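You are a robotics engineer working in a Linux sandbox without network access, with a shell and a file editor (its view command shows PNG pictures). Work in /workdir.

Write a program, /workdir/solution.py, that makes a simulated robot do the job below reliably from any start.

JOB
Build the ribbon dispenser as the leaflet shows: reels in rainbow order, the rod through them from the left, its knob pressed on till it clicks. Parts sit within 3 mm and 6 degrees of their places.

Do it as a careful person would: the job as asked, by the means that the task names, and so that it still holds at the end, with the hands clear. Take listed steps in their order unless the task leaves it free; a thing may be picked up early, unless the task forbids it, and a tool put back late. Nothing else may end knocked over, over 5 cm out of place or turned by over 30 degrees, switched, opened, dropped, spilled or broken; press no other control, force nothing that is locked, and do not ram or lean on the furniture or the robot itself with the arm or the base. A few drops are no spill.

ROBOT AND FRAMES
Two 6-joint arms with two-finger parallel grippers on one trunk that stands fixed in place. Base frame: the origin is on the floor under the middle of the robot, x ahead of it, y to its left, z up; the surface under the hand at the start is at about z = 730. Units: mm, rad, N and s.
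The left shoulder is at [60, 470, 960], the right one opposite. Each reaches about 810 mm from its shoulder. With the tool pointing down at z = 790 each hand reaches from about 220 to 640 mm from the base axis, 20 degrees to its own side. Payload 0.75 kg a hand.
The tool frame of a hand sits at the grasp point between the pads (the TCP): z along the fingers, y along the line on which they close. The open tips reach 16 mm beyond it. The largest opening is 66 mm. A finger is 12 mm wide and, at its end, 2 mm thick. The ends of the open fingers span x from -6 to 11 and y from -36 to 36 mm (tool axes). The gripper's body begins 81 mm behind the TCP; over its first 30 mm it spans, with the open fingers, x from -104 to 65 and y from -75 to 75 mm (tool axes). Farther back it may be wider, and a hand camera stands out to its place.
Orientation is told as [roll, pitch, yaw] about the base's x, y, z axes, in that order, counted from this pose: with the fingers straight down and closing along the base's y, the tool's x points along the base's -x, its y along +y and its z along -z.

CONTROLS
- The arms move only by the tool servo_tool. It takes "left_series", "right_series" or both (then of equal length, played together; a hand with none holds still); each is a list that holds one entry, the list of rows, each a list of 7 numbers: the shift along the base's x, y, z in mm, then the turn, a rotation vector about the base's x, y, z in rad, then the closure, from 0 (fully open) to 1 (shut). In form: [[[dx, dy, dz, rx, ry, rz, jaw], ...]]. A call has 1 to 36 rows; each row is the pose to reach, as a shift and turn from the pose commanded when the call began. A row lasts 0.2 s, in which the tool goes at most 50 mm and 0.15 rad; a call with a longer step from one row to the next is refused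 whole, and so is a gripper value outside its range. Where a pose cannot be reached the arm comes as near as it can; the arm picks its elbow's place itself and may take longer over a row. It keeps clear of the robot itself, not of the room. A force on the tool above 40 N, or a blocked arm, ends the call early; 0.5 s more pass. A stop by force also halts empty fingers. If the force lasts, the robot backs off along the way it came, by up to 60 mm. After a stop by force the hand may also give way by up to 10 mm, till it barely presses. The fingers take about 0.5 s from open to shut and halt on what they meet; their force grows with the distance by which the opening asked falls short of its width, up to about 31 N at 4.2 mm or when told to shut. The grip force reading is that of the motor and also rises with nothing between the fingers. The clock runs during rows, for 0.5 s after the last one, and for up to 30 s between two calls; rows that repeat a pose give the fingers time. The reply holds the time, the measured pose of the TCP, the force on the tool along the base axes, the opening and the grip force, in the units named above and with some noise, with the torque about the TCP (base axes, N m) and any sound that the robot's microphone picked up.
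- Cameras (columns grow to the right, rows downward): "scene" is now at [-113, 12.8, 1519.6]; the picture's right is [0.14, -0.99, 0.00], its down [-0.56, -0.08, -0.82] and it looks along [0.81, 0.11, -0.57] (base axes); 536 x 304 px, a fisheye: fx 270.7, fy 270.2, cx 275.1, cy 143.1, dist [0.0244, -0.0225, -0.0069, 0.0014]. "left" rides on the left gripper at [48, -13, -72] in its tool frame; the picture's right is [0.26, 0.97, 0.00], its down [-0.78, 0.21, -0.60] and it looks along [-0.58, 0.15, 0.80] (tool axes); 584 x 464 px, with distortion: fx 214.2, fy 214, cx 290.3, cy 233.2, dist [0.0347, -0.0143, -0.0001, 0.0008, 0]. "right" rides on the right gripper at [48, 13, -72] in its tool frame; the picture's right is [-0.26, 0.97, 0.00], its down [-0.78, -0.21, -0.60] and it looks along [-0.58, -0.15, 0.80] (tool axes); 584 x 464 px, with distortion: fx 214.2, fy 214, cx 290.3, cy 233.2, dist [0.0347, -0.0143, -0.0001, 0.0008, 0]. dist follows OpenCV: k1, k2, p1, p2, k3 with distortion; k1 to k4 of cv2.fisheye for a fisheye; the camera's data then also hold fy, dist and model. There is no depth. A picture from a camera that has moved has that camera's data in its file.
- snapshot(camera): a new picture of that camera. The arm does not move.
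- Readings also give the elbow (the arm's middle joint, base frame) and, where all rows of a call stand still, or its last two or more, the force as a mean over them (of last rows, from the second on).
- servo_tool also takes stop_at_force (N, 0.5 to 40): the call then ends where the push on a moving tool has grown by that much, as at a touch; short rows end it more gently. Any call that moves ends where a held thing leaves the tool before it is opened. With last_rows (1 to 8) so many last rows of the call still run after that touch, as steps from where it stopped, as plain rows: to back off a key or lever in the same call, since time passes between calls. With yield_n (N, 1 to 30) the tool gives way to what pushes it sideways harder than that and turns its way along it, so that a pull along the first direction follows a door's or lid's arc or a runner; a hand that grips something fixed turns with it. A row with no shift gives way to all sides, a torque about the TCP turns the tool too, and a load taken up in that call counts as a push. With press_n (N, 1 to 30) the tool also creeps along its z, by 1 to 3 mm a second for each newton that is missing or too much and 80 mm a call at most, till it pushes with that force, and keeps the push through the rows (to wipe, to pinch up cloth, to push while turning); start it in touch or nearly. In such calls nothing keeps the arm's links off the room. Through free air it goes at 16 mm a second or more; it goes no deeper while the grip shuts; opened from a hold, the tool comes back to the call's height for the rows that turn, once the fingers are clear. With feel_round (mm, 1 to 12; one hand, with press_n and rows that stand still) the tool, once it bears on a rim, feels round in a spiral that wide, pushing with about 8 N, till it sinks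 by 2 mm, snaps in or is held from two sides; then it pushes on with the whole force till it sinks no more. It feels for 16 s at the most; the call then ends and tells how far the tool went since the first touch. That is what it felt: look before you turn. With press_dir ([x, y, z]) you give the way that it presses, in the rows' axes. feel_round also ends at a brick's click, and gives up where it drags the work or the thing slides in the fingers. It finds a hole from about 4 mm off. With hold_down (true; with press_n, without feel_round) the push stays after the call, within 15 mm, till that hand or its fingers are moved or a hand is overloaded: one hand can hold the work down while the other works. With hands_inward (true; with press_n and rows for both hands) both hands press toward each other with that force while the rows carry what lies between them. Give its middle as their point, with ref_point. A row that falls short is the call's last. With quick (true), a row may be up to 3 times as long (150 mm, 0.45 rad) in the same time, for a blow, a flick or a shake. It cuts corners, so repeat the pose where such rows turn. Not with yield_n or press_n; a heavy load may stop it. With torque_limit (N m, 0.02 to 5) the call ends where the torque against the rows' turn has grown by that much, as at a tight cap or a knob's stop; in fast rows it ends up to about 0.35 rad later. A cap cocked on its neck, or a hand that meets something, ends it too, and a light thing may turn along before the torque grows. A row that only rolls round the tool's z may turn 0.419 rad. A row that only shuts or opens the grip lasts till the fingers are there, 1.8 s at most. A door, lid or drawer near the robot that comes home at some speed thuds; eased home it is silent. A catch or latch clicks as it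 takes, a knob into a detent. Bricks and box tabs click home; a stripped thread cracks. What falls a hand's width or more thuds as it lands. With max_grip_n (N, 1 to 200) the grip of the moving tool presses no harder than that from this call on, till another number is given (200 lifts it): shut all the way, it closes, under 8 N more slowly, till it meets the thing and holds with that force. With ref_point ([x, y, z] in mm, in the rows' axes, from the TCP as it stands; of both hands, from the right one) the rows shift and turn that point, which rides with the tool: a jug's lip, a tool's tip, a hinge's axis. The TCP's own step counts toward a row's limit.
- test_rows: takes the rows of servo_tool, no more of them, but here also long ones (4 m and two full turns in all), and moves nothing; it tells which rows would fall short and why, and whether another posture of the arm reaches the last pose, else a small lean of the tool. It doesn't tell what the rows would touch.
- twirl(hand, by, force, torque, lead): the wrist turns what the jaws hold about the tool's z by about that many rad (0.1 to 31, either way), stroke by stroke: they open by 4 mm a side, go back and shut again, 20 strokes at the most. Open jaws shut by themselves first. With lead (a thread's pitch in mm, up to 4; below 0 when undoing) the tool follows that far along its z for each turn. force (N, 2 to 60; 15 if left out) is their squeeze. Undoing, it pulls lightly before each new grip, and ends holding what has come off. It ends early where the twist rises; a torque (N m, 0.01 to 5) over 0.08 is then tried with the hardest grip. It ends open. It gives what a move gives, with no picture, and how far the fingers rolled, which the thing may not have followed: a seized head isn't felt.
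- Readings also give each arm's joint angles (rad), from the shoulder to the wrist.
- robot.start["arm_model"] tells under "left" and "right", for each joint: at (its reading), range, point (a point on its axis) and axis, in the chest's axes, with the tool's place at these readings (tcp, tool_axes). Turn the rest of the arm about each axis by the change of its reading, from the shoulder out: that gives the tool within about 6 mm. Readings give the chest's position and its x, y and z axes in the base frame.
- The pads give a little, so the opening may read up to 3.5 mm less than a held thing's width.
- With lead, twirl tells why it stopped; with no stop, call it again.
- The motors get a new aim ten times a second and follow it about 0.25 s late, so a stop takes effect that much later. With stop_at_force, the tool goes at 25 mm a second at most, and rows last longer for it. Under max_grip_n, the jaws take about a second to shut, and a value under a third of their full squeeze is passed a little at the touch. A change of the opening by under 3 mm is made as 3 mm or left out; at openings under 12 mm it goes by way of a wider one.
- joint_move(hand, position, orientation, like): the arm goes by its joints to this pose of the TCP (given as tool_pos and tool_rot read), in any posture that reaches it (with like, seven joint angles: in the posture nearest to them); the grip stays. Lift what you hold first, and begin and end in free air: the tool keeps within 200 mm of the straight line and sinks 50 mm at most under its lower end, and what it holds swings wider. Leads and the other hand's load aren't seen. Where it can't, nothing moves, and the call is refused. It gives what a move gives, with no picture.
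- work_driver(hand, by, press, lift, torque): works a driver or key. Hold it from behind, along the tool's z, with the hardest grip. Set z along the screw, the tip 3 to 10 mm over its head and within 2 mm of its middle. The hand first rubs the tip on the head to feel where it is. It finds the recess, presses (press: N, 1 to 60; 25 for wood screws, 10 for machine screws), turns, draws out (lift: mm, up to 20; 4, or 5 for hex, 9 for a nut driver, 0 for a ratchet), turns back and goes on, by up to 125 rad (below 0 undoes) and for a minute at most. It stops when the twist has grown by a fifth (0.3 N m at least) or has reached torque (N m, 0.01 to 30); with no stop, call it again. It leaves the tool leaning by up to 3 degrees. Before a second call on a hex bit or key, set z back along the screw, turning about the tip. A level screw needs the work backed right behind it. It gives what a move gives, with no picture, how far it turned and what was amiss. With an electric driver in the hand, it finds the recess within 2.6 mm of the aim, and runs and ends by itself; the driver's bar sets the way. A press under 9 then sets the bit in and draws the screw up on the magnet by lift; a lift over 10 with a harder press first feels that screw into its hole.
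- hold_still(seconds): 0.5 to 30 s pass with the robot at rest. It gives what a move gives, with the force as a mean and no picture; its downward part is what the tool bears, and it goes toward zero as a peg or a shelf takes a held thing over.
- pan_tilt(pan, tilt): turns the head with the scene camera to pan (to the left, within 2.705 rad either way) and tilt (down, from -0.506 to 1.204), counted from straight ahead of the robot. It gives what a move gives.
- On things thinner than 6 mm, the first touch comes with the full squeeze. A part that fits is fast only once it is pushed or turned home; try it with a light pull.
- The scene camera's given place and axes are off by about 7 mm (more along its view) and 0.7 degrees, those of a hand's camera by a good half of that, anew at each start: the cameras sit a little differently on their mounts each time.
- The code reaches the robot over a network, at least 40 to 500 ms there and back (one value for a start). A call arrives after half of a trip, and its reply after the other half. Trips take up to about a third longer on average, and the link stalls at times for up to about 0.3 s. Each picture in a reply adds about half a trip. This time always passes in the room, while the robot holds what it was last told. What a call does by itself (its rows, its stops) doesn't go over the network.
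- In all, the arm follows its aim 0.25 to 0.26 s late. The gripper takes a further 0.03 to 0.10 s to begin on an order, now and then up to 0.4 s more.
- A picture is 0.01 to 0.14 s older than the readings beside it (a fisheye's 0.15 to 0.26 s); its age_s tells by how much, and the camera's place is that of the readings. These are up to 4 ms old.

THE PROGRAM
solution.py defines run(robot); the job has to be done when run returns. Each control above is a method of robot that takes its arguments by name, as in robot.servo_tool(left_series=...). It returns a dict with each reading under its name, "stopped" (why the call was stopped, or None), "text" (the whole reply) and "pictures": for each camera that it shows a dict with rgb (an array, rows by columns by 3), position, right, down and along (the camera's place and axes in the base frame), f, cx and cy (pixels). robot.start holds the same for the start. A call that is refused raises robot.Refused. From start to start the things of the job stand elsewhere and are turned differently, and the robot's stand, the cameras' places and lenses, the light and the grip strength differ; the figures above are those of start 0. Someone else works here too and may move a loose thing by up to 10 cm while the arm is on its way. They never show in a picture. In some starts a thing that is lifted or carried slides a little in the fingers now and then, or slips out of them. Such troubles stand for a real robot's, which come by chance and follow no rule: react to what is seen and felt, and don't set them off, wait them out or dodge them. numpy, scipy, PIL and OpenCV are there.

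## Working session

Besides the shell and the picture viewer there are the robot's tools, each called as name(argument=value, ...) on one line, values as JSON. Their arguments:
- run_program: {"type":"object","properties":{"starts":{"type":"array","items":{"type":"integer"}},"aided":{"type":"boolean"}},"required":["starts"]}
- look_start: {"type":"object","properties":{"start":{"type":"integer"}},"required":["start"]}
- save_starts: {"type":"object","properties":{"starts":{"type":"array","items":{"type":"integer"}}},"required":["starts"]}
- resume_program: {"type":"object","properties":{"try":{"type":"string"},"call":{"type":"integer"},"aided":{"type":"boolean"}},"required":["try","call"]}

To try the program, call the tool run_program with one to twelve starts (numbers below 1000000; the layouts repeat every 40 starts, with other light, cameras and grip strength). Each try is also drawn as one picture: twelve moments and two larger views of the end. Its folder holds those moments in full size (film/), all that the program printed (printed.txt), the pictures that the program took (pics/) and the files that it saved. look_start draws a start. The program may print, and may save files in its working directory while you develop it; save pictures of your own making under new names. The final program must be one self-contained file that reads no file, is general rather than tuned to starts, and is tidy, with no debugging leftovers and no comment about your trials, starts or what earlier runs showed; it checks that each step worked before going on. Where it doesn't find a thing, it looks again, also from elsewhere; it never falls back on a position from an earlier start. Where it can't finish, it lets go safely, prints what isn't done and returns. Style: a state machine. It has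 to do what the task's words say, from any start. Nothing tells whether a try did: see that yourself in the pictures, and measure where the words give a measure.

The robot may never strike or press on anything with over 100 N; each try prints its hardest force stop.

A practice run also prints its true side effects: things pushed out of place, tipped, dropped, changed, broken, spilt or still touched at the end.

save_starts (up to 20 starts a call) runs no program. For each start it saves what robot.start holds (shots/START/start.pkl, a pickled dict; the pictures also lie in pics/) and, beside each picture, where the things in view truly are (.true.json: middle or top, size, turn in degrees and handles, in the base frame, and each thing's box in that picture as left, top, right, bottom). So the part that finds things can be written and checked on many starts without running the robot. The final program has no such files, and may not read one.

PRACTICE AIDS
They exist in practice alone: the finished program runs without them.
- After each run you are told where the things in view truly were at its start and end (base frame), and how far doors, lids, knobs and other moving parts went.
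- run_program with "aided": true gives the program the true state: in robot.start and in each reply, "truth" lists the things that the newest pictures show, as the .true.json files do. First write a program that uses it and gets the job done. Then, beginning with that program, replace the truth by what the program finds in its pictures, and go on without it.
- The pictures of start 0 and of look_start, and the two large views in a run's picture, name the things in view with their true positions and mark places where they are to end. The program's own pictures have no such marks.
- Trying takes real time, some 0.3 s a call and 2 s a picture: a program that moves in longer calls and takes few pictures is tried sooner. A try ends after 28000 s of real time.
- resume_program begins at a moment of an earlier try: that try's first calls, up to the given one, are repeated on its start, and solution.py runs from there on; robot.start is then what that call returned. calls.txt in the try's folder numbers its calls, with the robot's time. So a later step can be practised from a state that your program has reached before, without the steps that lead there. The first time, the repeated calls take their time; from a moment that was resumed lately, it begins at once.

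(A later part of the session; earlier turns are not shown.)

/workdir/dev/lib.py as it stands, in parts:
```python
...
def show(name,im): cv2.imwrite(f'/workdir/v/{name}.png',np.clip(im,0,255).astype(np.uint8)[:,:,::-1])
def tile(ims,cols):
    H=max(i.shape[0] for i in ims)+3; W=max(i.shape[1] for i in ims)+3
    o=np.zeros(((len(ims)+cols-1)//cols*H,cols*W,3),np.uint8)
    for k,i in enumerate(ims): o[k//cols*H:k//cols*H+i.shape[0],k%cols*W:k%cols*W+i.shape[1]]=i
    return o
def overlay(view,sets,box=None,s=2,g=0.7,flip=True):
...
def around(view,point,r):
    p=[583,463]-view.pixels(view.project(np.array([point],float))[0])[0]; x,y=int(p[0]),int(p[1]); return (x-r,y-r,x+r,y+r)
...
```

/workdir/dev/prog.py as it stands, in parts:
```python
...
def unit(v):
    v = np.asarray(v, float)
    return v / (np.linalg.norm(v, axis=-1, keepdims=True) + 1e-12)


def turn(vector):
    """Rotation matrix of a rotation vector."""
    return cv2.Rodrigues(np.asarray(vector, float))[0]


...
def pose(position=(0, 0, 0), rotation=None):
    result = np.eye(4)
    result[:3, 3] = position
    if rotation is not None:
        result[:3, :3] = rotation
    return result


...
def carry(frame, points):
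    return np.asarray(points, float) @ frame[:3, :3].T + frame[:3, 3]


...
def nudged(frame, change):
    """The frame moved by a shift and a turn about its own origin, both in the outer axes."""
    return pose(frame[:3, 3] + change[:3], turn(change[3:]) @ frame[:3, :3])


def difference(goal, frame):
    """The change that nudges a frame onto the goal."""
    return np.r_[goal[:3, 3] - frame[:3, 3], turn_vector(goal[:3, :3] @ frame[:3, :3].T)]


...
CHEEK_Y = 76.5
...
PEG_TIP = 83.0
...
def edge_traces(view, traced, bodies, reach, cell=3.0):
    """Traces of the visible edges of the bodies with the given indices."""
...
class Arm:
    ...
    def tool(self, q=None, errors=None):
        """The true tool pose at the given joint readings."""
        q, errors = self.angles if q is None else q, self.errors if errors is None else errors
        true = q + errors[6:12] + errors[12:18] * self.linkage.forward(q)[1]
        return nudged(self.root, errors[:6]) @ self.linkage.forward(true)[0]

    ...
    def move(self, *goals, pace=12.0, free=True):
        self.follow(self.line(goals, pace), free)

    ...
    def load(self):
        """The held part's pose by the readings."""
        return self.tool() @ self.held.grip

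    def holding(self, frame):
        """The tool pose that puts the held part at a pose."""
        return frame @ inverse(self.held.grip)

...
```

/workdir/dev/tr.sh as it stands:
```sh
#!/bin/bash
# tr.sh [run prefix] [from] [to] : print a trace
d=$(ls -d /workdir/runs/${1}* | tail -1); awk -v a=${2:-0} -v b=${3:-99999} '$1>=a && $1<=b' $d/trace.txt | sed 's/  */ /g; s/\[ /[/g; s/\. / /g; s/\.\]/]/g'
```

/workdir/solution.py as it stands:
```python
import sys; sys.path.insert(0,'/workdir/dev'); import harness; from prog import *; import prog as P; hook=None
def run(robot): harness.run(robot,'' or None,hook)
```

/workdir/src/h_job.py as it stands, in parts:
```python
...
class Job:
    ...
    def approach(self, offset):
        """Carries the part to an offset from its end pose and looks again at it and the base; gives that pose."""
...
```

```bash
cd /workdir; cat dev/t50.py; cat dev/mk.sh; cat dev/tq.sh; ls runs | tail -30; ls dev | head -100
```

```text
import sys,glob,pickle,os,numpy as np
os.chdir('/tmp'); sys.path.insert(0,'/workdir/dev')
import prog as P, harness as H
np.set_printoptions(precision=1,suppress=True)
for d in sorted(glob.glob('/workdir/runs/'+sys.argv[1]+'*')):
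    C=sorted(glob.glob(d+'/ck/*'),key=os.path.getmtime)
    for a,f in zip(C,C[1:]):
        if not a.endswith('fit_rail.pkl'): continue
        try: job,st,n=H.U(open(f,'rb')).load()
        except Exception as e: break
        p=job.part; b=job.bench
        if p.grip is None: continue
        if not os.path.exists(f'{d}/views/{n:03d}.pkl'): continue
        v=pickle.load(open(f'{d}/views/{n:03d}.pkl','rb'))[0]
        fr=v.pose@P.inverse(job.arm.lens())@p.grip
        pegs=sorted((P.carry(c.pose,(0,0,74+5)) for c in b.cheeks),key=lambda q:-q@job.arm.tool()[:3,0])
        holes=P.carry(fr,[(0,76.5,0),(0,-76.5,0)])
        print(d[-11:],n,st[:7],job.arm.name[0],*[min(holes-q,key=np.linalg.norm) for q in pegs],'gap %.1f'%np.linalg.norm(pegs[0]-pegs[1]),'tcp',P.inverse(p.grip)[:3,3])
#!/bin/bash
# mk.sh [checkpoint glob] [hook file] : dev build;   mk.sh final : clean build
cd /workdir; cat src/[a-y]_*.py > dev/prog.py; python3 -m py_compile dev/prog.py || exit 1
if [ "$1" = final ]; then cp dev/prog.py solution.py; exit; fi
{ echo "import sys; sys.path.insert(0,'/workdir/dev'); import harness; from prog import *; import prog as P; hook=None"; [ -n "$2" ] && cat dev/$2; echo "def run(robot): harness.run(robot,'$1' or None,hook)"; } > solution.py
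#!/bin/bash
# compact trace: of a run of fits at one call only the best is shown
/workdir/dev/tr.sh $1 $2 $3 | grep -v -e colour -e ' plan ' | sed 's/ sd \[.*//' | awk '{ if ($3=="fit") { k=$1" "$4; if (k!=pk) { if (best!="") print best" x"n; best=""; bs=-1; n=0; pk=k } n++; if ($5+0>bs) {bs=$5+0; best=$0} } else { if (best!="") print best" x"n; best=""; pk=""; print } } END { if (best!="") print best" x"n }' | cut -d' ' -f2- | sed -e 's/^\([0-9]*\) [0-9]* /\1 /' | cut -c1-130
034_start27
034_start30
034_start34
034_start38
034_start8
035_start13
035_start14
035_start16
035_start17
035_start18
035_start19
035_start20
035_start21
035_start22
035_start25
035_start34
035_start38
036_start13
037_start13
037_start14
037_start24
037_start26
037_start28
037_start29
037_start31
037_start32
037_start33
037_start34
037_start35
037_start36
__pycache__
arm.pkl
base0.py
body.pkl
bound.pkl
crop.py
e1.py
ed.py
em.py
ex2.py
ex3.py
ex4.py
fing.pkl
fing.py
fr.py
harness.py
k1.py
k10.py
k11.py
k12.py
k13.py
k2.py
k3.py
k4.py
k5.py
k6.py
k7.py
k8.py
k9.py
kin0.py
lg.py
lib.py
loc0.py
loc5.pkl
loc5b.pkl
mk.sh
mont.py
o0.txt
o1.txt
ov.py
prog.py
refine.py
sm.py
so.py
so2.py
sweep.py
t1.py
t10.py
t11.py
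t12.py
t13.py
t14.py
t15.py
t16.py
t17.py
t18.py
t19.py
t2.py
t20.py
t21.py
t22.py
t23.py
t24.py
t25.py
t26.py
t26_0.pkl
t26_0.txt
t26_1.pkl
t26_1.txt
t27.py
t28.py
t3.py
t30.py
t31.py
t32.py
t33.py
t34.py
t35.py
t36.py
t37.py
t38.py
t39.py
t4.py
t40.py
t41.py
t42.py
t43.py
t44.py
t45.py
t46.py
t47.py
t48.py
t49.py
t5.py
t50.py
t51.py
t52.py
t6.py
t7.py
t8.py
```

```bash
cd /workdir; cat dev/harness.py 2>/dev/null || ls dev/*.py | head; cat dev/lg.py; cat dev/sm.py
```

```text
"""dev wrapper: logs calls, traces fits, checkpoints"""
import sys, os, pickle, time, shutil, traceback, glob, copy
import numpy as np
import prog as P
np.set_printoptions(precision=1,suppress=True,linewidth=200)
D=np.array([1,1,1,57.3,57.3,57.3])
class Link:
    def __init__(s,robot,n=0): s.r=robot; s.start=robot.start; s.Refused=robot.Refused; s.n=n; s.log=[]; s.t=0
    def __getattr__(s,name):
        if name.startswith('__'): raise AttributeError
        def f(**k):
            r=getattr(s.r,name)(**k); s.n+=1; s.t=r.get('t',s.t)
            s.log.append((s.n,name,k,{a:b for a,b in r.items() if a!='pictures'}))
            if r.get('stopped'): say('STOPPED',r['stopped'])
            snd=[l for l in r['text'].split('\n') if 'sound' in l or 'heard' in l or 'click' in l or 'thud' in l]
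            if snd: say('SOUND',snd)
            return r
        return f
    def __reduce__(s): return (int,())
L=None; TR=open('trace.txt','w'); FITS=[]
def say(*a): print('%3d %4.0f'%(L.n,L.t),*a,file=TR,flush=True)
P.say=say
def wrap(cls,name,after):
    f=getattr(cls,name)
    def g(*a,**k):
        r=f(*a,**k); after(r,*a,**k); return r
    setattr(cls,name,g)
def small(v):
    v=copy.copy(v); v.rgb=v.rgb.astype(np.uint8); v.arm=v.arm and v.arm.name; v.fingers=None; return v
def names(bodies):
    N={id(getattr(P,n)):n for n in('BOARD','BASE','CHEEK','ROD','KNOB','RAIL')}; N.update({id(s):'REELS["%s"]'%c for c,s in P.REELS.items()}); N.update({id(s):'FINGERS[%d]'%c for c,s in P.FINGERS.items()})
    return [(N.get(id(s)),f.copy()) for s,f in bodies]
def install():
    fc=P.fit_camera; last=[]
    def fit_camera(view,*a,**k): r=fc(view,*a,**k); last.append((r,view.pose)); return r
    P.fit_camera=fit_camera
    loc=P.locate
    def locate(view,bodies,prior,cov):
        t=time.time(); last.clear(); ok=loc(view,bodies,prior,cov); view.n=L.n
        i=[p is view.pose for _,p in last]; i=i.index(True) if True in i else 0; d=P.difference(view.pose,prior)
        say('  cam' if ok and i==0 else '  CAM locate'+(' ok' if ok else ' FAILED'),'%.2f'%last[i][0][1],'%d/%d'%(i,len(last)),d*D,'s%.0f'%(d@np.linalg.solve(cov+6*view.covariance+P.spread(.7,.3),d)),'%.1fs'%(time.time()-t))
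        os.makedirs('views',exist_ok=True); pickle.dump((small(view),names(bodies),prior,cov),open('views/%03d.pkl'%L.n,'wb')); return ok
    P.locate=locate
    wrap(P.Aim,'go',lambda r,a,*f: say('    aim short %.1f beside %.1f'%r,'trim',a.trim*D))
    fb=P.fit_body
    def fit_body(shape,sights,prior,cov,reaches,start=None):
        r=fb(shape,sights,prior,cov,reaches,start); nm=names([(shape,prior)])[0][0]
        say('    fit',nm,'%.0f %.2f'%r[2:],P.difference(r[0],prior)*D,'sd',np.sqrt(np.diag(r[1]))*D)
        FITS.append((L.n,nm,[(getattr(v,'n',0),names(b),c) for v,b,c in sights],prior,cov,reaches,r)); return r
    P.fit_body=fit_body
    wrap(P.Bench,'coloured',lambda r,*a: say('      colour %.2f'%r))
    wrap(P.Arm,'follow',lambda r,a,path,*x,**k: say('  move',a.name[0],len(path),'at',a.tool()[:3,3],'err',P.difference(a.tool(),a.tool(path[-1]))*D,'F',np.array(L.log[-1][3][a.name+'_force']).round().astype(int)))
    wrap(P.Arm,'press',lambda r,a,pt,*st: say('  press',a.name[0],'err',P.difference(a.tool()@(a.held.grip if a.held else np.eye(4)),st[-1][0]@(a.held.grip if a.held else np.eye(4)))*D,'want',st[-1][1],'F',np.array(L.log[-1][3][a.name+'_force']).round().astype(int)))
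    def stiff(r,a,*x,**k):
        r=L.log[-1][3]
        if not a.in_step: return
        T=a.commanded_pose(a.angles); J=np.array([P.difference(a.commanded_pose(a.angles+1e-5*e),T)/1e-5 for e in np.eye(6)]).T; J[:3]/=1000
        open('stiff.txt','a').write(' '.join(map(str,np.r_[(a.command-a.angles-a.friction.lead(a.linkage.forward(a.angles)[1],np.zeros(6)))*1000,J.T@np.r_[r[a.name+'_force'],r[a.name+'_ft_torque']]]))+'\n')
    wrap(P.Arm,'press',stiff); wrap(P.Arm,'follow',stiff)
    wrap(P.Arm,'set_opening',lambda r,a,o: say('  jaw',a.name[0],o,a.width))
    wrap(P.Job,'seen_in_place',lambda r,j,t,v: say('inspect',t.part.name,r,P.difference(t.part.pose,j.bench.base@t.place)[:3]))
    wrap(P.Bench,'spot',lambda r,b,p,v,*a: say('spot',p.name,r,len(v),r and p.middle(),r and p.pose[:3,1]))
    dr=P.drive
    def drive(c):
        try: dr(c)
        finally:
            if len(c)==2 and any(abs(a.force[1])>4 for a in c): say('force',max(abs(a.force[1]) for a in c),[a.tool()[:3,3] for a in c])
    P.drive=drive
    pc=P.plan_carry
    def plan_carry(*a,**k):
        t=time.time(); p=pc(*a,**k)
        if p.arm: say('plan',p.arm.name,'%.1f'%p.cost,'take',np.round((p.start@p.grasp.pose)[:3,2]*10),'cam',np.round((p.start@p.grasp.pose)[:3,0]*10),'leave',np.round((p.end@p.grasp.pose)[:3,2]*10),'cam',np.round((p.end@p.grasp.pose)[:3,0]*10),p.end[:3,3],'tcp',p.grasp.pose[:3,3],'%.1fs'%(time.time()-t))
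        return p
    P.plan_carry=plan_carry
    st=P.Job.step
    def step(job,state):
        say('STATE',state.__name__,getattr(job.part,'name',''))
        os.makedirs('ck',exist_ok=True); pickle.dump((job,state.__name__,L.n),open('ck/%03d_%s.pkl'%(L.n,state.__name__),'wb'))
        return st(job,state)
    P.Job.step=step
    def pr(*a): say('PRINT',*a); print(*a)
    P.print=pr
    P.Shape.__reduce__=lambda s:(shape_named,(names([(s,np.eye(4))])[0][0],))
    P.Kind.__reduce__=lambda s:(shape_named,([n for n in dir(P) if getattr(P,n) is s][0],))
def shape_named(n): return eval(n,vars(P))
class U(pickle.Unpickler):
    def find_class(s,m,n):
        try: return super().find_class(m,n)
        except AttributeError: return dict
def run(robot,resume=None,hook=None):
    global L
    L=Link(robot); install(); shutil.copy(P.__file__,'prog.py.txt'); t=time.time()
    try:
        if resume:
            job,state,L.n=U(open(glob.glob('/workdir/runs/'+resume)[0],'rb')).load()
            new=job.leaflet()
            for a,b in zip(job.tasks,new):
                b.done=a.done
                if job.task is a: job.task=b
            job.tasks=new
            if not hasattr(job,'inspected'): job.inspected=True
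            job.robot=job.bench.robot=L
            for a in job.bench.arms: a.robot=L; a.__dict__.setdefault('heard','')
            job.__dict__.setdefault('homes',{})
            state=getattr(job,state,None)
        else: job=P.Job(L); state=None
        if hook: state=hook(job,state) or state
        P.MOST_SETBACKS=int(getattr(job,'most',P.MOST_SETBACKS))
        job.run(state)
    finally:
        say('END real %.0f s'%(time.time()-t)); pickle.dump(L.log,open('log.pkl','wb')); pickle.dump(FITS,open('fits.pkl','wb'))
import sys,glob,pickle,numpy as np
L=pickle.load(open(glob.glob('/workdir/runs/'+sys.argv[1]+'/log.pkl')[0],'rb'))
for n,name,k,r in L:
    if int(sys.argv[2])<=n<=int(sys.argv[3]) and 'left_force' in r: print(n,name[:5],*[f"{h[0]} {r[h+'_tool_pos']} F{r[h+'_force']} w{r[h+'_gripper_width']}" for h in('left','right')],r['stopped'] or '')
# sm.py runprefix : short summary of each try
import sys,glob,re
for d in sorted(glob.glob('/workdir/runs/'+sys.argv[1]+'*')):
    T=open(d+'/trace.txt').read().split('\n'); out=[]; st=None; n=0; aims=0; force=None
    for l in T:
        w=l.split()
        if len(w)<3: continue
        if w[2]=='STATE':
            if st in('push_rod','set_knob','fit_rail'): out.append(f'{st}:{aims}')
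            if st=='press_knob': out.append(f'F{force}')
            st=w[3]; aims=0
            if st in('set_down','recover','find','withdraw','turn_head'): out.append(f'[{w[0]} {st} {" ".join(w[4:])}]')
        elif w[2]=='aim': aims+=1
        elif w[2]=='force': force=w[3]
        elif w[2] in('PRINT','STOPPED'): out.append(f'<{w[0]} '+' '.join(w[3:])[:70]+'>')
        elif w[2]=='SOUND': out.append(f'({w[0]} '+' '.join(w[3:])[:40]+')')
        elif w[2]=='CAM' and 'FAILED' in l and 'locate' in l: out.append(f'!{w[0]}')
        elif w[2]=='END': out.append(f'real {w[4]}')
    print(d.split('/')[-1],*out)
```

```bash
cd /workdir; ls runs/037_start32/ck | tail -28 | tr '\n' ' '; echo; ls runs/037_start24/ck | grep fit_rail | tr '\n' ' '; ls runs/037_start31/ck | grep fit_rail | tr '\n' ' '; export OMP_NUM_THREADS=1 OPENBLAS_NUM_THREADS=1; python3 dev/t50.py 037 2>&1 | cut -c1-150; ls dev | grep -v '^t[0-9]' | grep -i h
```

```text
344_withdraw.pkl 345_review_grip.pkl 346_fit_rail.pkl 358_recover.pkl 359_withdraw.pkl 360_review_grip.pkl 361_set_down.pkl 366_release.pkl 369_check.pkl 370_choose.pkl 370_find.pkl 379_prepare.pkl 379_take.pkl 387_review_grip.pkl 388_fit_rail.pkl 396_recover.pkl 397_withdraw.pkl 398_review_grip.pkl 399_fit_rail.pkl 411_recover.pkl 412_withdraw.pkl 413_review_grip.pkl 414_fit_rail.pkl 428_recover.pkl 429_withdraw.pkl 430_review_grip.pkl 431_finish.pkl 435_report.pkl 
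351_fit_rail.pkl 369_fit_rail.pkl 385_fit_rail.pkl 340_fit_rail.pkl 356_fit_rail.pkl 369_fit_rail.pkl 441_fit_rail.pkl 037_start13 396 recover r [1.8 4.5 9.2] [ 1.   4.3 -0. ] gap 152.9 tcp [ 0.  31.3 14.6]
037_start13 410 release r [-0.4 -0.6  0.3] [-0.4 -0.5  0.2] gap 152.9 tcp [-0.  31.3 14.6]
037_start14 359 release r [-0.8  0.   0.8] [ 0.3 -0.2  0.6] gap 153.2 tcp [ 0.4 34.4 14.5]
037_start24 366 recover r [1.4 3.1 9.3] [1.2 2.6 9.1] gap 153.5 tcp [-0.3 31.  11.3]
037_start24 382 recover r [0.2 3.1 0.9] [0.2 2.6 9.4] gap 153.3 tcp [-0.4 30.6 11.1]
037_start24 399 recover r [1.7 5.5 9.5] [1.  5.  9.2] gap 153.5 tcp [-0.4 30.9 11. ]
037_start26 341 release r [-0.5  0.1  0.2] [ 0.  -0.5  0.2] gap 153.5 tcp [ 0.2 30.2 15.5]
037_start28 360 recover r [0.2 0.8 1.3] [1.2 1.4 9.2] gap 152.1 tcp [-0.2 50.1 14.7]
037_start28 377 release r [-0.2  0.9  1.2] [0.1 1.6 0.3] gap 152.2 tcp [-0.1 50.1 14.5]
037_start29 376 release r [-0.4  0.4  0.5] [0.1 0.6 0.1] gap 152.8 tcp [ 0.5 33.6 14.9]
037_start31 353 recover r [1.6 0.3 0.1] [1.4 0.3 8.9] gap 152.7 tcp [-0.5 33.  15.8]
037_start31 366 recover r [-0.3  4.  10.2] [0.3 4.  9.1] gap 153.0 tcp [-0.6 33.3 14.5]
037_start31 383 recover r [ 0.5  4.  10.7] [0.8 4.1 9.2] gap 152.9 tcp [-0.7 33.4 13.9]
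037_start31 452 release r [-0.9  0.7  0.2] [0.2 0.7 0.3] gap 153.0 tcp [ 0.  32.5 15.3]
037_start32 328 recover r [ 0.6 -1.2  0.7] [1.  2.3 9.2] gap 149.3 tcp [-0.3 30.9 11.8]
037_start32 343 recover r [-0.3  2.5  9.4] [-0.7  6.1  9. ] gap 149.4 tcp [-0.3 31.1 11.4]
037_start32 358 recover r [1.2 2.1 9.2] [0.7 5.8 9. ] gap 149.3 tcp [-0.3 31.3 11.4]
037_start32 396 recover r [-0.4  3.1  9.4] [0.2 6.8 9.1] gap 149.4 tcp [-0.3 31.7 12.4]
037_start32 411 recover r [-0.3  2.4  9.4] [-0.6  6.1  9.2] gap 149.2 tcp [-0.3 32.  12.1]
037_start32 428 recover r [1.4 2.7 9.5] [1.7 6.5 9.4] gap 149.3 tcp [-0.3 31.9 11.9]
037_start33 362 release r [-0.4  0.3  0.3] [-0.2  0.1  0.5] gap 153.2 tcp [-0.1 36.7 14.6]
037_start34 320 release l [-1.  -0.1  0.8] [-0.7  0.1  0.3] gap 153.2 tcp [-0.5 34.2 14.9]
037_start35 321 recover l [-0.4 -2.3  1. ] [-1.5 -2.5  9. ] gap 152.6 tcp [ 0.3 31.5 15.3]
037_start35 338 recover l [ 1.6 -4.9  9.5] [ 1.5 -5.9  9. ] gap 151.9 tcp [ 0.4 31.8 15.1]
037_start35 350 release l [ 0.5 -0.3  0.8] [ 0.1 -0.3  0.6] gap 153.0 tcp [ 0.4 31.9 14.9]
037_start36 324 release r [0.2 0.7 0. ] [ 0.7  0.6 -0. ] gap 153.1 tcp [ 0.  30.5 12.1]
__pycache__
harness.py
mk.sh
tq.sh
tr.sh
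```

```bash
cd /workdir; cp -r src src_037; cat > dev/h60.py <<'E'
def hook(job,state):
    import numpy as np
    np.set_printoptions(precision=1,suppress=True)
    bench,arm=job.bench,job.arm
    end=job.approach(30*Z)
    first,second=sorted((carry(c.pose,PEG_TIP*Z) for c in bench.cheeks),key=lambda p:-p@arm.tool()[:3,0])
    way=unit((second-first)*[1,1,0]); axes=end[:3,:3]
    sg=np.sign(axes[:,1]@way); tips=np.array([-sg*CHEEK_Y*Y,sg*CHEEK_Y*Y])
    def at(a,b):
        return pose(first+CHEEK_Y*way+(20+(a+b)/2)*Z, turn((b-a)/153*np.cross(way,Z))@axes)
    def run(name,pre,hover,drop,n,pace=5,lead=1):
        trim=np.zeros(6); out=[]
        def go(*fs):
            nonlocal trim
            arm.move(*(arm.holding(nudged(f,trim)) for f in fs),pace=pace,free=False)
            e=difference(fs[-1],arm.load())
            te=carry(arm.load(),tips)-carry(fs[-1],tips)
            return e,te
        for i in range(n):
            hs=[]
            for k in range(4):
                e,te=go(*[at(*p) for p in pre],at(*hover))
                trim=np.clip(trim+0.6*e,-np.repeat([3,.03],3),np.repeat([3,.03],3))
                hs.append(round(float(np.linalg.norm(te[lead,:2])),1))
                if hs[-1]<0.7: break
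            h=te
            old=trim; trim=trim-0.6*e
            e,te=go(at(*drop)); trim=old
            print(name,hs,'hover',h[lead],'drop near',te[0],'far',te[1])
    run('trans',[(1.5,9)],(-4.5,3),(-10.5,-3),10)
    run('rot',[(-5,7)],(-5,3),(-5,-4),10)
    run('mix',[(-2.5,7)],(-4.5,3),(-8,-4),10)
    return job.report
E
dev/mk.sh '037_start32/ck/388_fit_rail.pkl' h60.py; cat solution.py | head -3
```

```text
import sys; sys.path.insert(0,'/workdir/dev'); import harness; from prog import *; import prog as P; hook=None
def hook(job,state):
    import numpy as np
```

resume_program(try="037_start32", call=388)

```text
start 32: the program ran to its end; ended at 1005 s after 100 calls; force stops 0; side effects: rd rail is still touched; picture: runs/038_start32/film.png
truly, at the start (base frame, mm): end cheek middle [525.0, 210.0, 777.0], turned -90.0 degrees; end cheek middle [525.0, 130.0, 777.0], turned -90.0 degrees; red satin reel middle [525.0, -340.0, 763.0], turned 10.0 degrees; orange satin reel middle [425.0, -400.0, 763.0], turned 11.0 degrees; yellow satin reel middle [425.0, -280.0, 763.0], turned 16.0 degrees; green satin reel middle [525.0, -280.0, 763.0], turned 12.0 degrees; blue satin reel middle [425.0, -340.0, 763.0], turned 13.0 degrees; purple satin reel middle [525.0, -400.0, 763.0], turned 8.0 degrees; reel rod middle [354.0, 167.0, 753.0], turned 0.0 degrees; tie rail middle [324.0, -145.0, 741.0], turned -136.0 degrees; rod knob middle [321.0, -340.0, 747.0], turned 180.0 degrees; ribbon project board middle [420.0, -80.0, 741.0], turned -90.0 degrees; dispenser base middle [450.0, -100.0, 752.0], turned -90.0 degrees; folded yellow t-shirt middle [455.0, -605.0, 761.0], turned -89.0 degrees; folded yellow t-shirt middle [465.0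, -601.0, 740.0], turned -91.0 degrees
truly, at the end (base frame, mm): end cheek middle [449.0, -24.0, 781.0], turned -90.0 degrees; end cheek middle [449.0, -177.0, 781.0], turned -90.0 degrees; red satin reel middle [449.0, -45.0, 779.0], turned 180.0 degrees; orange satin reel middle [449.0, -67.0, 779.0], turned 180.0 degrees; yellow satin reel middle [449.0, -90.0, 779.0], turned 0.0 degrees; green satin reel middle [449.0, -112.0, 779.0], turned 180.0 degrees; blue satin reel middle [449.0, -134.0, 779.0], turned 180.0 degrees; purple satin reel middle [449.0, -158.0, 779.0], turned 0.0 degrees; reel rod middle [448.0, -96.0, 778.0], turned 0.0 degrees; tie rail middle [448.0, -96.0, 837.0], turned -90.0 degrees; rod knob middle [448.0, -193.0, 778.0], turned 180.0 degrees; dispenser base middle [449.0, -101.0, 752.0], turned -90.0 degrees; ribbon project board middle [419.0, -80.0, 741.0], turned -90.0 degrees; dispenser leaflet middle [775.0, -12.0, 863.0], turned -98.0 degrees
, 0.6] hover [ 0.2 -0.6 -0.1] drop near [1.2 0.6 1.6] far [0.9 0.6 2.3]
trans [0.7, 0.8, 1.0, 0.5] hover [ 0.5  0.2 -0.1] drop near [ 1.4 -0.1 -0.4] far [ 0.7 -0.1 -0.3]
trans [0.8, 0.4] hover [-0.4  0.   0.3] drop near [-0.   0.5 -0.7] far [-1.   0.5 -0.6]
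trans [0.3] hover [ 0.3  0.2 -1.8] drop near [-0.5 -0.3 -2.6] far [-1.  -0.3 -2.8]
trans [0.4] hover [ 0.4 -0.1  0.3] drop near [-0.2 -0.4 -0.8] far [-0.2 -0.4 -1. ]
trans [1.3, 0.7, 0.6] hover [-0.4  0.3  0.4] drop near [-0.   0.2  0.9] far [-0.3  0.2  0.8]
trans [1.1, 0.2] hover [ 0.2  0.1 -0.9] drop near [1.3 0.1 0.9] far [0.4 0.1 0.7]
trans [0.4] hover [ 0.2  0.4 -0.6] drop near [1.1 1.6 1.6] far [0.9 1.6 2.4]
trans [0.8, 0.8, 0.8, 0.9] hover [-0.1  0.9 -0.1] drop near [ 0.6 -0.7 -0.1] far [ 0.4 -0.7  0.1]
rot [0.5] hover [ 0.5 -0.2  0.2] drop near [-0.9  0.1  0.1] far [-0.7  0.1  0.5]
rot [1.1, 0.1] hover [ 0.  -0.1  0.2] drop near [ 0.  -0.1  0.5] far [-0.2 -0.1  0.5]
rot [0.8, 0.9, 0.6] hover [-0.5  0.4 -0.6] drop near [-0.6  0.9 -0.7] far [-0.5  0.9 -0.7]
rot [0.3] hover [-0.  -0.3  0.5] drop near [ 0.  -0.1 -0.5] far [-0.2 -0.1 -0.1]
rot [1.3, 0.7, 0.3] hover [ 0.2 -0.2  0.9] drop near [ 1.1 -0.2  0.4] far [ 1.4 -0.2  0.6]
rot [0.4] hover [-0.4  0.1 -1.2] drop near [-0.5  1.2 -1. ] far [-0.7  1.2 -1.3]
rot [0.7, 0.6] hover [-0.3  0.5 -0.1] drop near [ 0.7  0.6 -0.4] far [ 0.7  0.6 -0.3]
rot [0.7, 0.3] hover [-0.  -0.3  0.5] drop near [0.  0.2 0.7] far [0.6 0.2 0.6]
rot [0.8, 0.9, 1.1, 0.9] hover [-0.7 -0.5 -0.7] drop near [-1.2  0.1 -0.9] far [-2.   0.1 -0.6]
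rot [0.9, 1.1, 0.5] hover [0.4 0.3 1.5] drop near [ 1.2 -0.2  0.5] far [ 1.4 -0.2  0.6]
mix [1.7, 3.0, 0.5] hover [-0.5  0.1  2.5] drop near [0.4 0.2 1.3] far [0.1 0.2 1.8]
mix [0.6] hover [ 0.5 -0.3  0.8] drop near [-0.1  1.3  0.5] far [0.1 1.3 0.7]
mix [0.9, 1.1, 0.7, 1.1] hover [ 0.3 -1.   0.5] drop near [-1.1  0.  -0.3] far [-0.6  0.  -0.7]
mix [0.5] hover [0.  0.5 0.8] drop near [-0.3  0.2  0.3] far [-0.4  0.2  0.3]
mix [1.5, 1.4, 1.4, 1.4] hover [ 0.3 -1.4 -0.1] drop near [ 0.4 -0.5  0.1] far [ 0.5 -0.5  0.7]
mix [0.4] hover [0.4 0.2 0.9] drop near [ 0.8 -0.6  0.7] far [ 0.8 -0.7  1.1]
mix [0.7, 0.3] hover [ 0.2 -0.2 -0.9] drop near [0.6 0.8 0. ] far [-0.2  0.8  0.7]
mix [1.0, 0.2] hover [ 0.2 -0.1  0.3] drop near [0.2 0.1 0.3] far [0.4 0.1 0.7]
mix [0.3] hover [-0.2 -0.2  1.4] drop near [ 0.2 -0.4 -0.3] far [ 0.4 -0.4 -0.1]
mix [0.7, 0.8, 0.2] hover [-0.1 -0.2 -0.4] drop near [-0.7 -0.  -0.7] far [-0.1 -0.   0. ]
not done: tie rail
```

```bash
cd /workdir/dev; export OMP_NUM_THREADS=1 OPENBLAS_NUM_THREADS=1; ./tq.sh 037_start32 300 330 | head -70; cat ov.py
```

```text
668 move r 1 at [-1.3 -95.8 55.5] err [0.6 0.2 -0.3 -0 0.1 0.1] F [-4 -2 0]
670 STATE release knob
672 jaw r 38 37.6
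675 move r 9 at [-2.2 -119.6 97.9] err [-1.3 0.3 -0.7 -0.1 -0 0.1] F [5 2 -2]
675 STATE check knob
675 cam 1.33 0/1 [0.4 0 0.1 -0 0.1 -0 ] s0 0.3s
675 fit KNOB 38 0.72 [-0.6 -0 -0.3 0.2 0 -0.2] x1
675 inspect knob True [-0.6 -0 -0.3]
675 STATE choose knob
675 STATE inspect knob
681 move r 26 at [-40.5 -71.7 124.8] err [-0.4 -0 -0.5 0 -0.1 -0.3] F [-4 -2 0]
681 cam 1.33 0/1 [0.1 0.1 0.2 -0 0 -0 ] s0 0.4s
684 move r 10 at [-54.7 13.6 115 ] err [-1.3 0.3 -0.8 -0.2 0.3 0 ] F [-4 -3 0]
684 cam 1.32 0/1 [-0.1 -0.4 0.2 0 0.1 0 ] s0 0.5s
688 move r 13 at [-66.3 99.6 102.1] err [0.5 1.2 1.3 0.3 -0.2 0.1] F [-1 -3 0]
688 cam 1.27 0/1 [-0.3 -0.3 0 0 -0 0.1] s0 0.6s
688 fit BASE 739 0.79 [-0.1 -0 0 -0.1 -0.1 -0.1] x1
688 fit CHEEK 139 0.81 [-0.3 -0.3 0.4 -3.2 0.1 0.4] x1
688 inspect cheek True [-0.3 -0.3 0.4]
688 fit CHEEK 147 0.72 [-0.5 0.3 0 0.1 -0.1 0 ] x1
688 inspect cheek True [-0.5 0.3 0 ]
688 fit REELS["red"] 157 0.66 [0 -0.4 -0 -0.1 0 -0.1] x1
688 inspect red reel True [0 -0.4 -0 ]
688 fit REELS["orange"] 93 0.60 [-0 -0.5 0.1 0.2 0 0 ] x1
688 inspect orange reel True [-0 -0.5 0.1]
688 fit REELS["yellow"] 57 0.67 [-0.4 -1 0.2 -0.4 0 -0.2] x1
688 inspect yellow reel True [-0.4 -1 0.2]
688 fit REELS["green"] 72 0.59 [-0.4 -0.3 0.3 -0 -0 -0.1] x1
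688 inspect green reel True [-0.4 -0.3 0.3]
688 fit REELS["blue"] 127 0.59 [-0.1 0.1 0.2 0 0 0.1] x1
688 inspect blue reel True [-0.1 0.1 0.2]
688 fit REELS["purple"] 105 0.69 [-0.1 -0.9 0.3 -0 0 0.2] x1
688 inspect purple reel True [-0.1 -0.9 0.3]
688 fit ROD 36 0.59 [-1.3 -0.4 -1.4 0.1 0 0.6] x1
688 inspect rod True [-1.3 -0.4 -1.4]
688 fit KNOB 28 0.53 [-0.6 0.2 -0.4 -0 0 -0 ] x1
688 inspect knob True [-0.6 0.2 -0.4]
688 STATE choose knob
688 STATE prepare tie rail
688 STATE take tie rail
697 move r 29 at [-148.5 -65.5 67.9] err [-0.5 0.1 0.4 0.1 -0.2 -0.3] F [4 4 -2]
697 cam 1.20 0/1 [0.1 -0.6 0.1 -0 0.1 -0 ] s0 0.2s
697 fit RAIL 207 0.83 [0.2 -0.2 0.2 -0.3 -0.1 -0.1] x2
697 spot tie rail True 1 [-125.7 -45 5.1] [-0.7 -0.7 0 ]
697 fit RAIL 202 0.83 [0.2 -0.2 0.1 -0.2 -0.2 -0 ] x1
700 move r 8 at [-148.9 -66.2 16.8] err [-1.2 -0.2 -0.7 -0 0.2 0.1] F [1 0 2]
700 cam 1.11 0/1 [0.4 -0.2 0.4 -0 0.1 0 ] s1 0.1s
700 fit RAIL 145 0.67 [-0.1 0.1 0 0.1 0.1 0 ] x1
702 jaw r 0 20.8
702 cam 0.99 0/1 [0.5 -0.1 0.6 -0 0.2 0 ] s1 0.2s
702 fit RAIL 148 0.71 [-0.2 0.3 0.1 -0.3 -0.2 0.3] x1
704 move r 7 at [-149.1 -67.4 51.4] err [-1.3 -0.4 -0.5 -0.4 0.3 0.1] F [0 0 -3]
704 STATE review_grip tie rail
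704 cam 1.11 0/1 [0.3 -0.3 0.3 -0 0 -0 ] s0 0.1s
704 fit RAIL 124 0.68 [-0.1 0 -0.2 0 0.2 0.1] x8
704 STATE fit_rail tie rail
712 move r 33 at [-1.6 -31.8 118.8] err [-1.4 -0.1 -1.4 -0.2 0.3 -0.1] F [1 0 2]
712 cam 1.28 0/1 [-0.4 0.7 -0.2 0 -0 0 ] s1 0.1s
712 fit BASE 139 0.80 [-0 0 -0 -0 0.1 -0 ] x1
712 fit RAIL 129 0.73 [-0.2 -0 -6.9 -0.2 0 -0.1] x8
714 move r 2 at [0.2 -32.6 112.1] err [0.3 -0.8 -1 -0.1 0.2 0 ] F [1 1 1]
714 cam 1.25 0/1 [0 0.6 -0.1 -0 -0 0 ] s0 0.2s
714 fit RAIL 128 0.72 [-0 -0 0 -0 -0 -0] x8
714 fit CHEEK 20 0.57 [0 -0.1 -0 0 0 0 ] x2
717 move r 5 at [-1.2 -30.3 106.9] err [-0.8 -1.3 -2.7 -0.3 0.1 0.2] F [-2 -2 0]
717 aim short -2.8 beside 1.7 trim [0.5 0.8 0 0.2 -0.1 0 ]
719 move r 5 at [-0.5 -28.8 108.3] err [-0.6 -0.5 -1.2 -0.1 0.1 -0 ] F [0 0 1]
719 aim short -1.2 beside 0.3 trim [0.6 0.6 0 0.1 -0.1 0 ]
721 move r 5 at [-0.1 -29.2 98.7] err [-0.2 0.9 1.2 0.1 0 0.1] F [0 0 3]
721 aim short 1.2 beside 1.6 trim [0.4 -0.3 0 -0 -0.1 0 ]
# ov.py run out scale cols half  n[:x,y,z] ...   crops of logged views with the last fit of each drawn
from lib import *
sys.path.insert(0,'/workdir/dev'); import prog
run=sorted(glob.glob(f'/workdir/runs/{sys.argv[1]}*'))[-1]; s=float(sys.argv[3]); cols=int(sys.argv[4]); half=int(sys.argv[5]); ims=[]
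F=pickle.load(open(run+'/fits.pkl','rb'))
def B(b): return [(eval(n),f) for n,f in b]
for a in sys.argv[6:]:
    raw=a.endswith('r'); a=a.rstrip('r'); n=int(a.split(':')[0]); v,b,prior,cov=pickle.load(open(f'{run}/views/{n:03d}.pkl','rb')); v.rgb=v.rgb.astype(np.float32)
    fs=[f for f in F if any(x[0]==n for x in f[2])]; sets=[]; c=None
    if fs:
        f=max(fs,key=lambda f:f[6][2]); _,bb,car=[x for x in f[2] if x[0]==n][0]; fr=car@f[6][0]; c=fr[:3,3]; b=[(f[1],fr)]+bb
        sets=[edge_traces(v,[0],B(b),2,2.0),edge_traces(v,[1,2],B(b),2,3.0)]
    else: sets=[edge_traces(v,[0,1],B(b),2),grid_traces(v,B(b),2)]
    if ':' in a: c=[float(x) for x in a.split(':')[1].split(',')]
    im=overlay(v,[] if raw else sets,around(v,c,half) if half and c is not None else None,s,.75); cv2.putText(im,str(n),(3,14),0,.5,(0,255,255)); ims.append(im)
show(sys.argv[2],tile(ims,cols))
```

```bash
cd /workdir/dev; export OMP_NUM_THREADS=1 OPENBLAS_NUM_THREADS=1; cat > t60.py <<'E'
from lib import *
sys.path.insert(0,'/workdir/dev'); import prog
run='/workdir/runs/037_start32'; F=pickle.load(open(run+'/fits.pkl','rb'))
def B(b): return [(eval(n),f) for n,f in b]
fs=[f for f in F if f[1]=='CHEEK' and len(f[2])==3]
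ims=[]
f=fs[-2]; print(f[0],f[3],f[6][0])
for n,bb,car in f[2][:2]:
    v,b,prior,cov=pickle.load(open(f'{run}/views/{n:03d}.pkl','rb')); v.rgb=v.rgb.astype(np.float32)
    for fr in (None,f[3],f[6][0]):
        sets=[] if fr is None else [edge_traces(v,[0],B([('CHEEK',fr)]+bb),2,2.0)]
        ims.append(overlay(v,sets,around(v,(0,-76.5,55),70),3.5,.75))
show('a',tile(ims,3))
E
python3 t60.py
```

```text
311 [[  1.     0.    -0.    -0.48]
 [ -0.     1.     0.   -76.92]
 [  0.    -0.     1.     4.05]
 [  0.     0.     0.     1.  ]] [[  1.    -0.     0.    -0.76]
 [  0.     1.     0.06 -77.18]
 [ -0.    -0.06   1.     4.4 ]
 [  0.     0.     0.     1.  ]]
```

View /workdir/v/a.png

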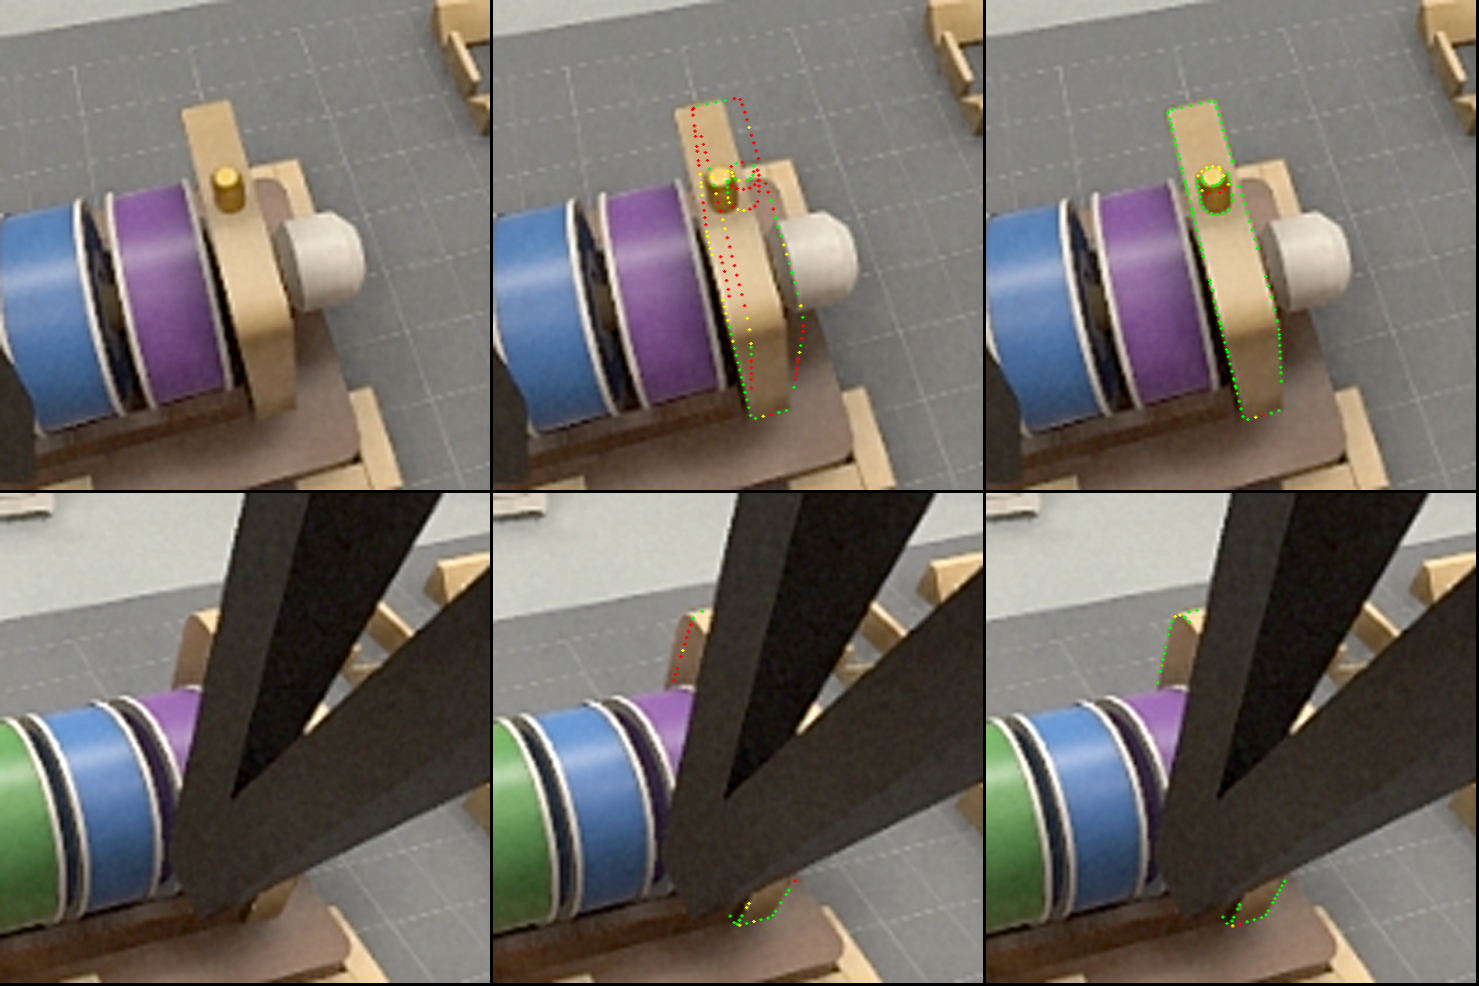

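```bash
cd /workdir/dev; export OMP_NUM_THREADS=1 OPENBLAS_NUM_THREADS=1; ls ../runs/037_start32/views | tail -12 | tr '\n' ' '; cat > t61.py <<'E'
from lib import *
sys.path.insert(0,'/workdir/dev'); import prog
run='/workdir/runs/'+sys.argv[1]; F=pickle.load(open(run+'/fits.pkl','rb'))
def B(b): return [(eval(n),f) for n,f in b]
ims=[]
for n in map(int,sys.argv[2:]):
    v,b,prior,cov=pickle.load(open(f'{run}/views/{n:03d}.pkl','rb')); v.rgb=v.rgb.astype(np.float32)
    sets=[]
    for f in F:
        if f[0]==n and f[1]=='CHEEK':
            print(n,f[6][2:],f[6][0][:3,3],np.sqrt(np.diag(f[6][1]))*[1,1,1,57,57,57])
            sets.append(edge_traces(v,[0],B([('CHEEK',f[6][0])]+f[2][0][1]),2,2.0))
    ims.append(overlay(v,sets,None,1.6,.75))
show('a',tile(ims,2))
E
grep -n "fit CHEEK" ../runs/037_start32/trace.txt | tail -8 | cut -c1-120
```

```text
390.pkl 392.pkl 396.pkl 399.pkl 401.pkl 403.pkl 411.pkl 414.pkl 416.pkl 420.pkl 428.pkl 431.pkl 1204:350  752     fit CHEEK 3 0.09 [ 0.1  0.1  0.  -0.1  0.1 -0. ] sd [0.2 0.3 0.1 0.2 0.2 0.2]
1205:350  752     fit CHEEK 22 0.74 [ 0.2 -0.   0.   0.   0.1  0. ] sd [0.2 0.3 0.1 0.2 0.2 0.2]
1355:392  835     fit CHEEK 7 0.17 [ 0.1  0.1  0.  -0.1  0.1 -0. ] sd [0.2 0.2 0.1 0.2 0.2 0.2]
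1356:392  835     fit CHEEK 20 0.73 [ 0.1  0.   0.  -0.   0.   0. ] sd [0.2 0.3 0.1 0.3 0.2 0.2]
1408:403  849     fit CHEEK 5 0.12 [ 0.1  0.   0.  -0.   0.  -0. ] sd [0.3 0.2 0.1 0.2 0.2 0.2]
1409:403  849     fit CHEEK 18 0.69 [ 0.2 -0.1 -0.   0.1  0.1  0. ] sd [0.2 0.3 0.1 0.3 0.2 0.2]
1471:420  871     fit CHEEK 10 0.25 [ 0.1  0.   0.   0.   0.  -0. ] sd [0.3 0.2 0.1 0.2 0.2 0.2]
1472:420  871     fit CHEEK 16 0.69 [ 0.1  0.   0.  -0.   0.   0. ] sd [0.2 0.3 0.1 0.3 0.2 0.2]
```

```bash
cd /workdir/dev; export OMP_NUM_THREADS=1 OPENBLAS_NUM_THREADS=1; python3 t61.py 037_start32 390 392 396 411
```

```text
392 (np.float64(6.874723791641849), np.float64(0.17109815310208684)) [ -0.6  -77.23   4.4 ] [0.23 0.24 0.1  0.21 0.18 0.2 ]
392 (np.float64(20.49539245533965), np.float64(0.7335501952519561)) [-0.72 76.39  4.  ] [0.24 0.27 0.1  0.25 0.18 0.2 ]
```

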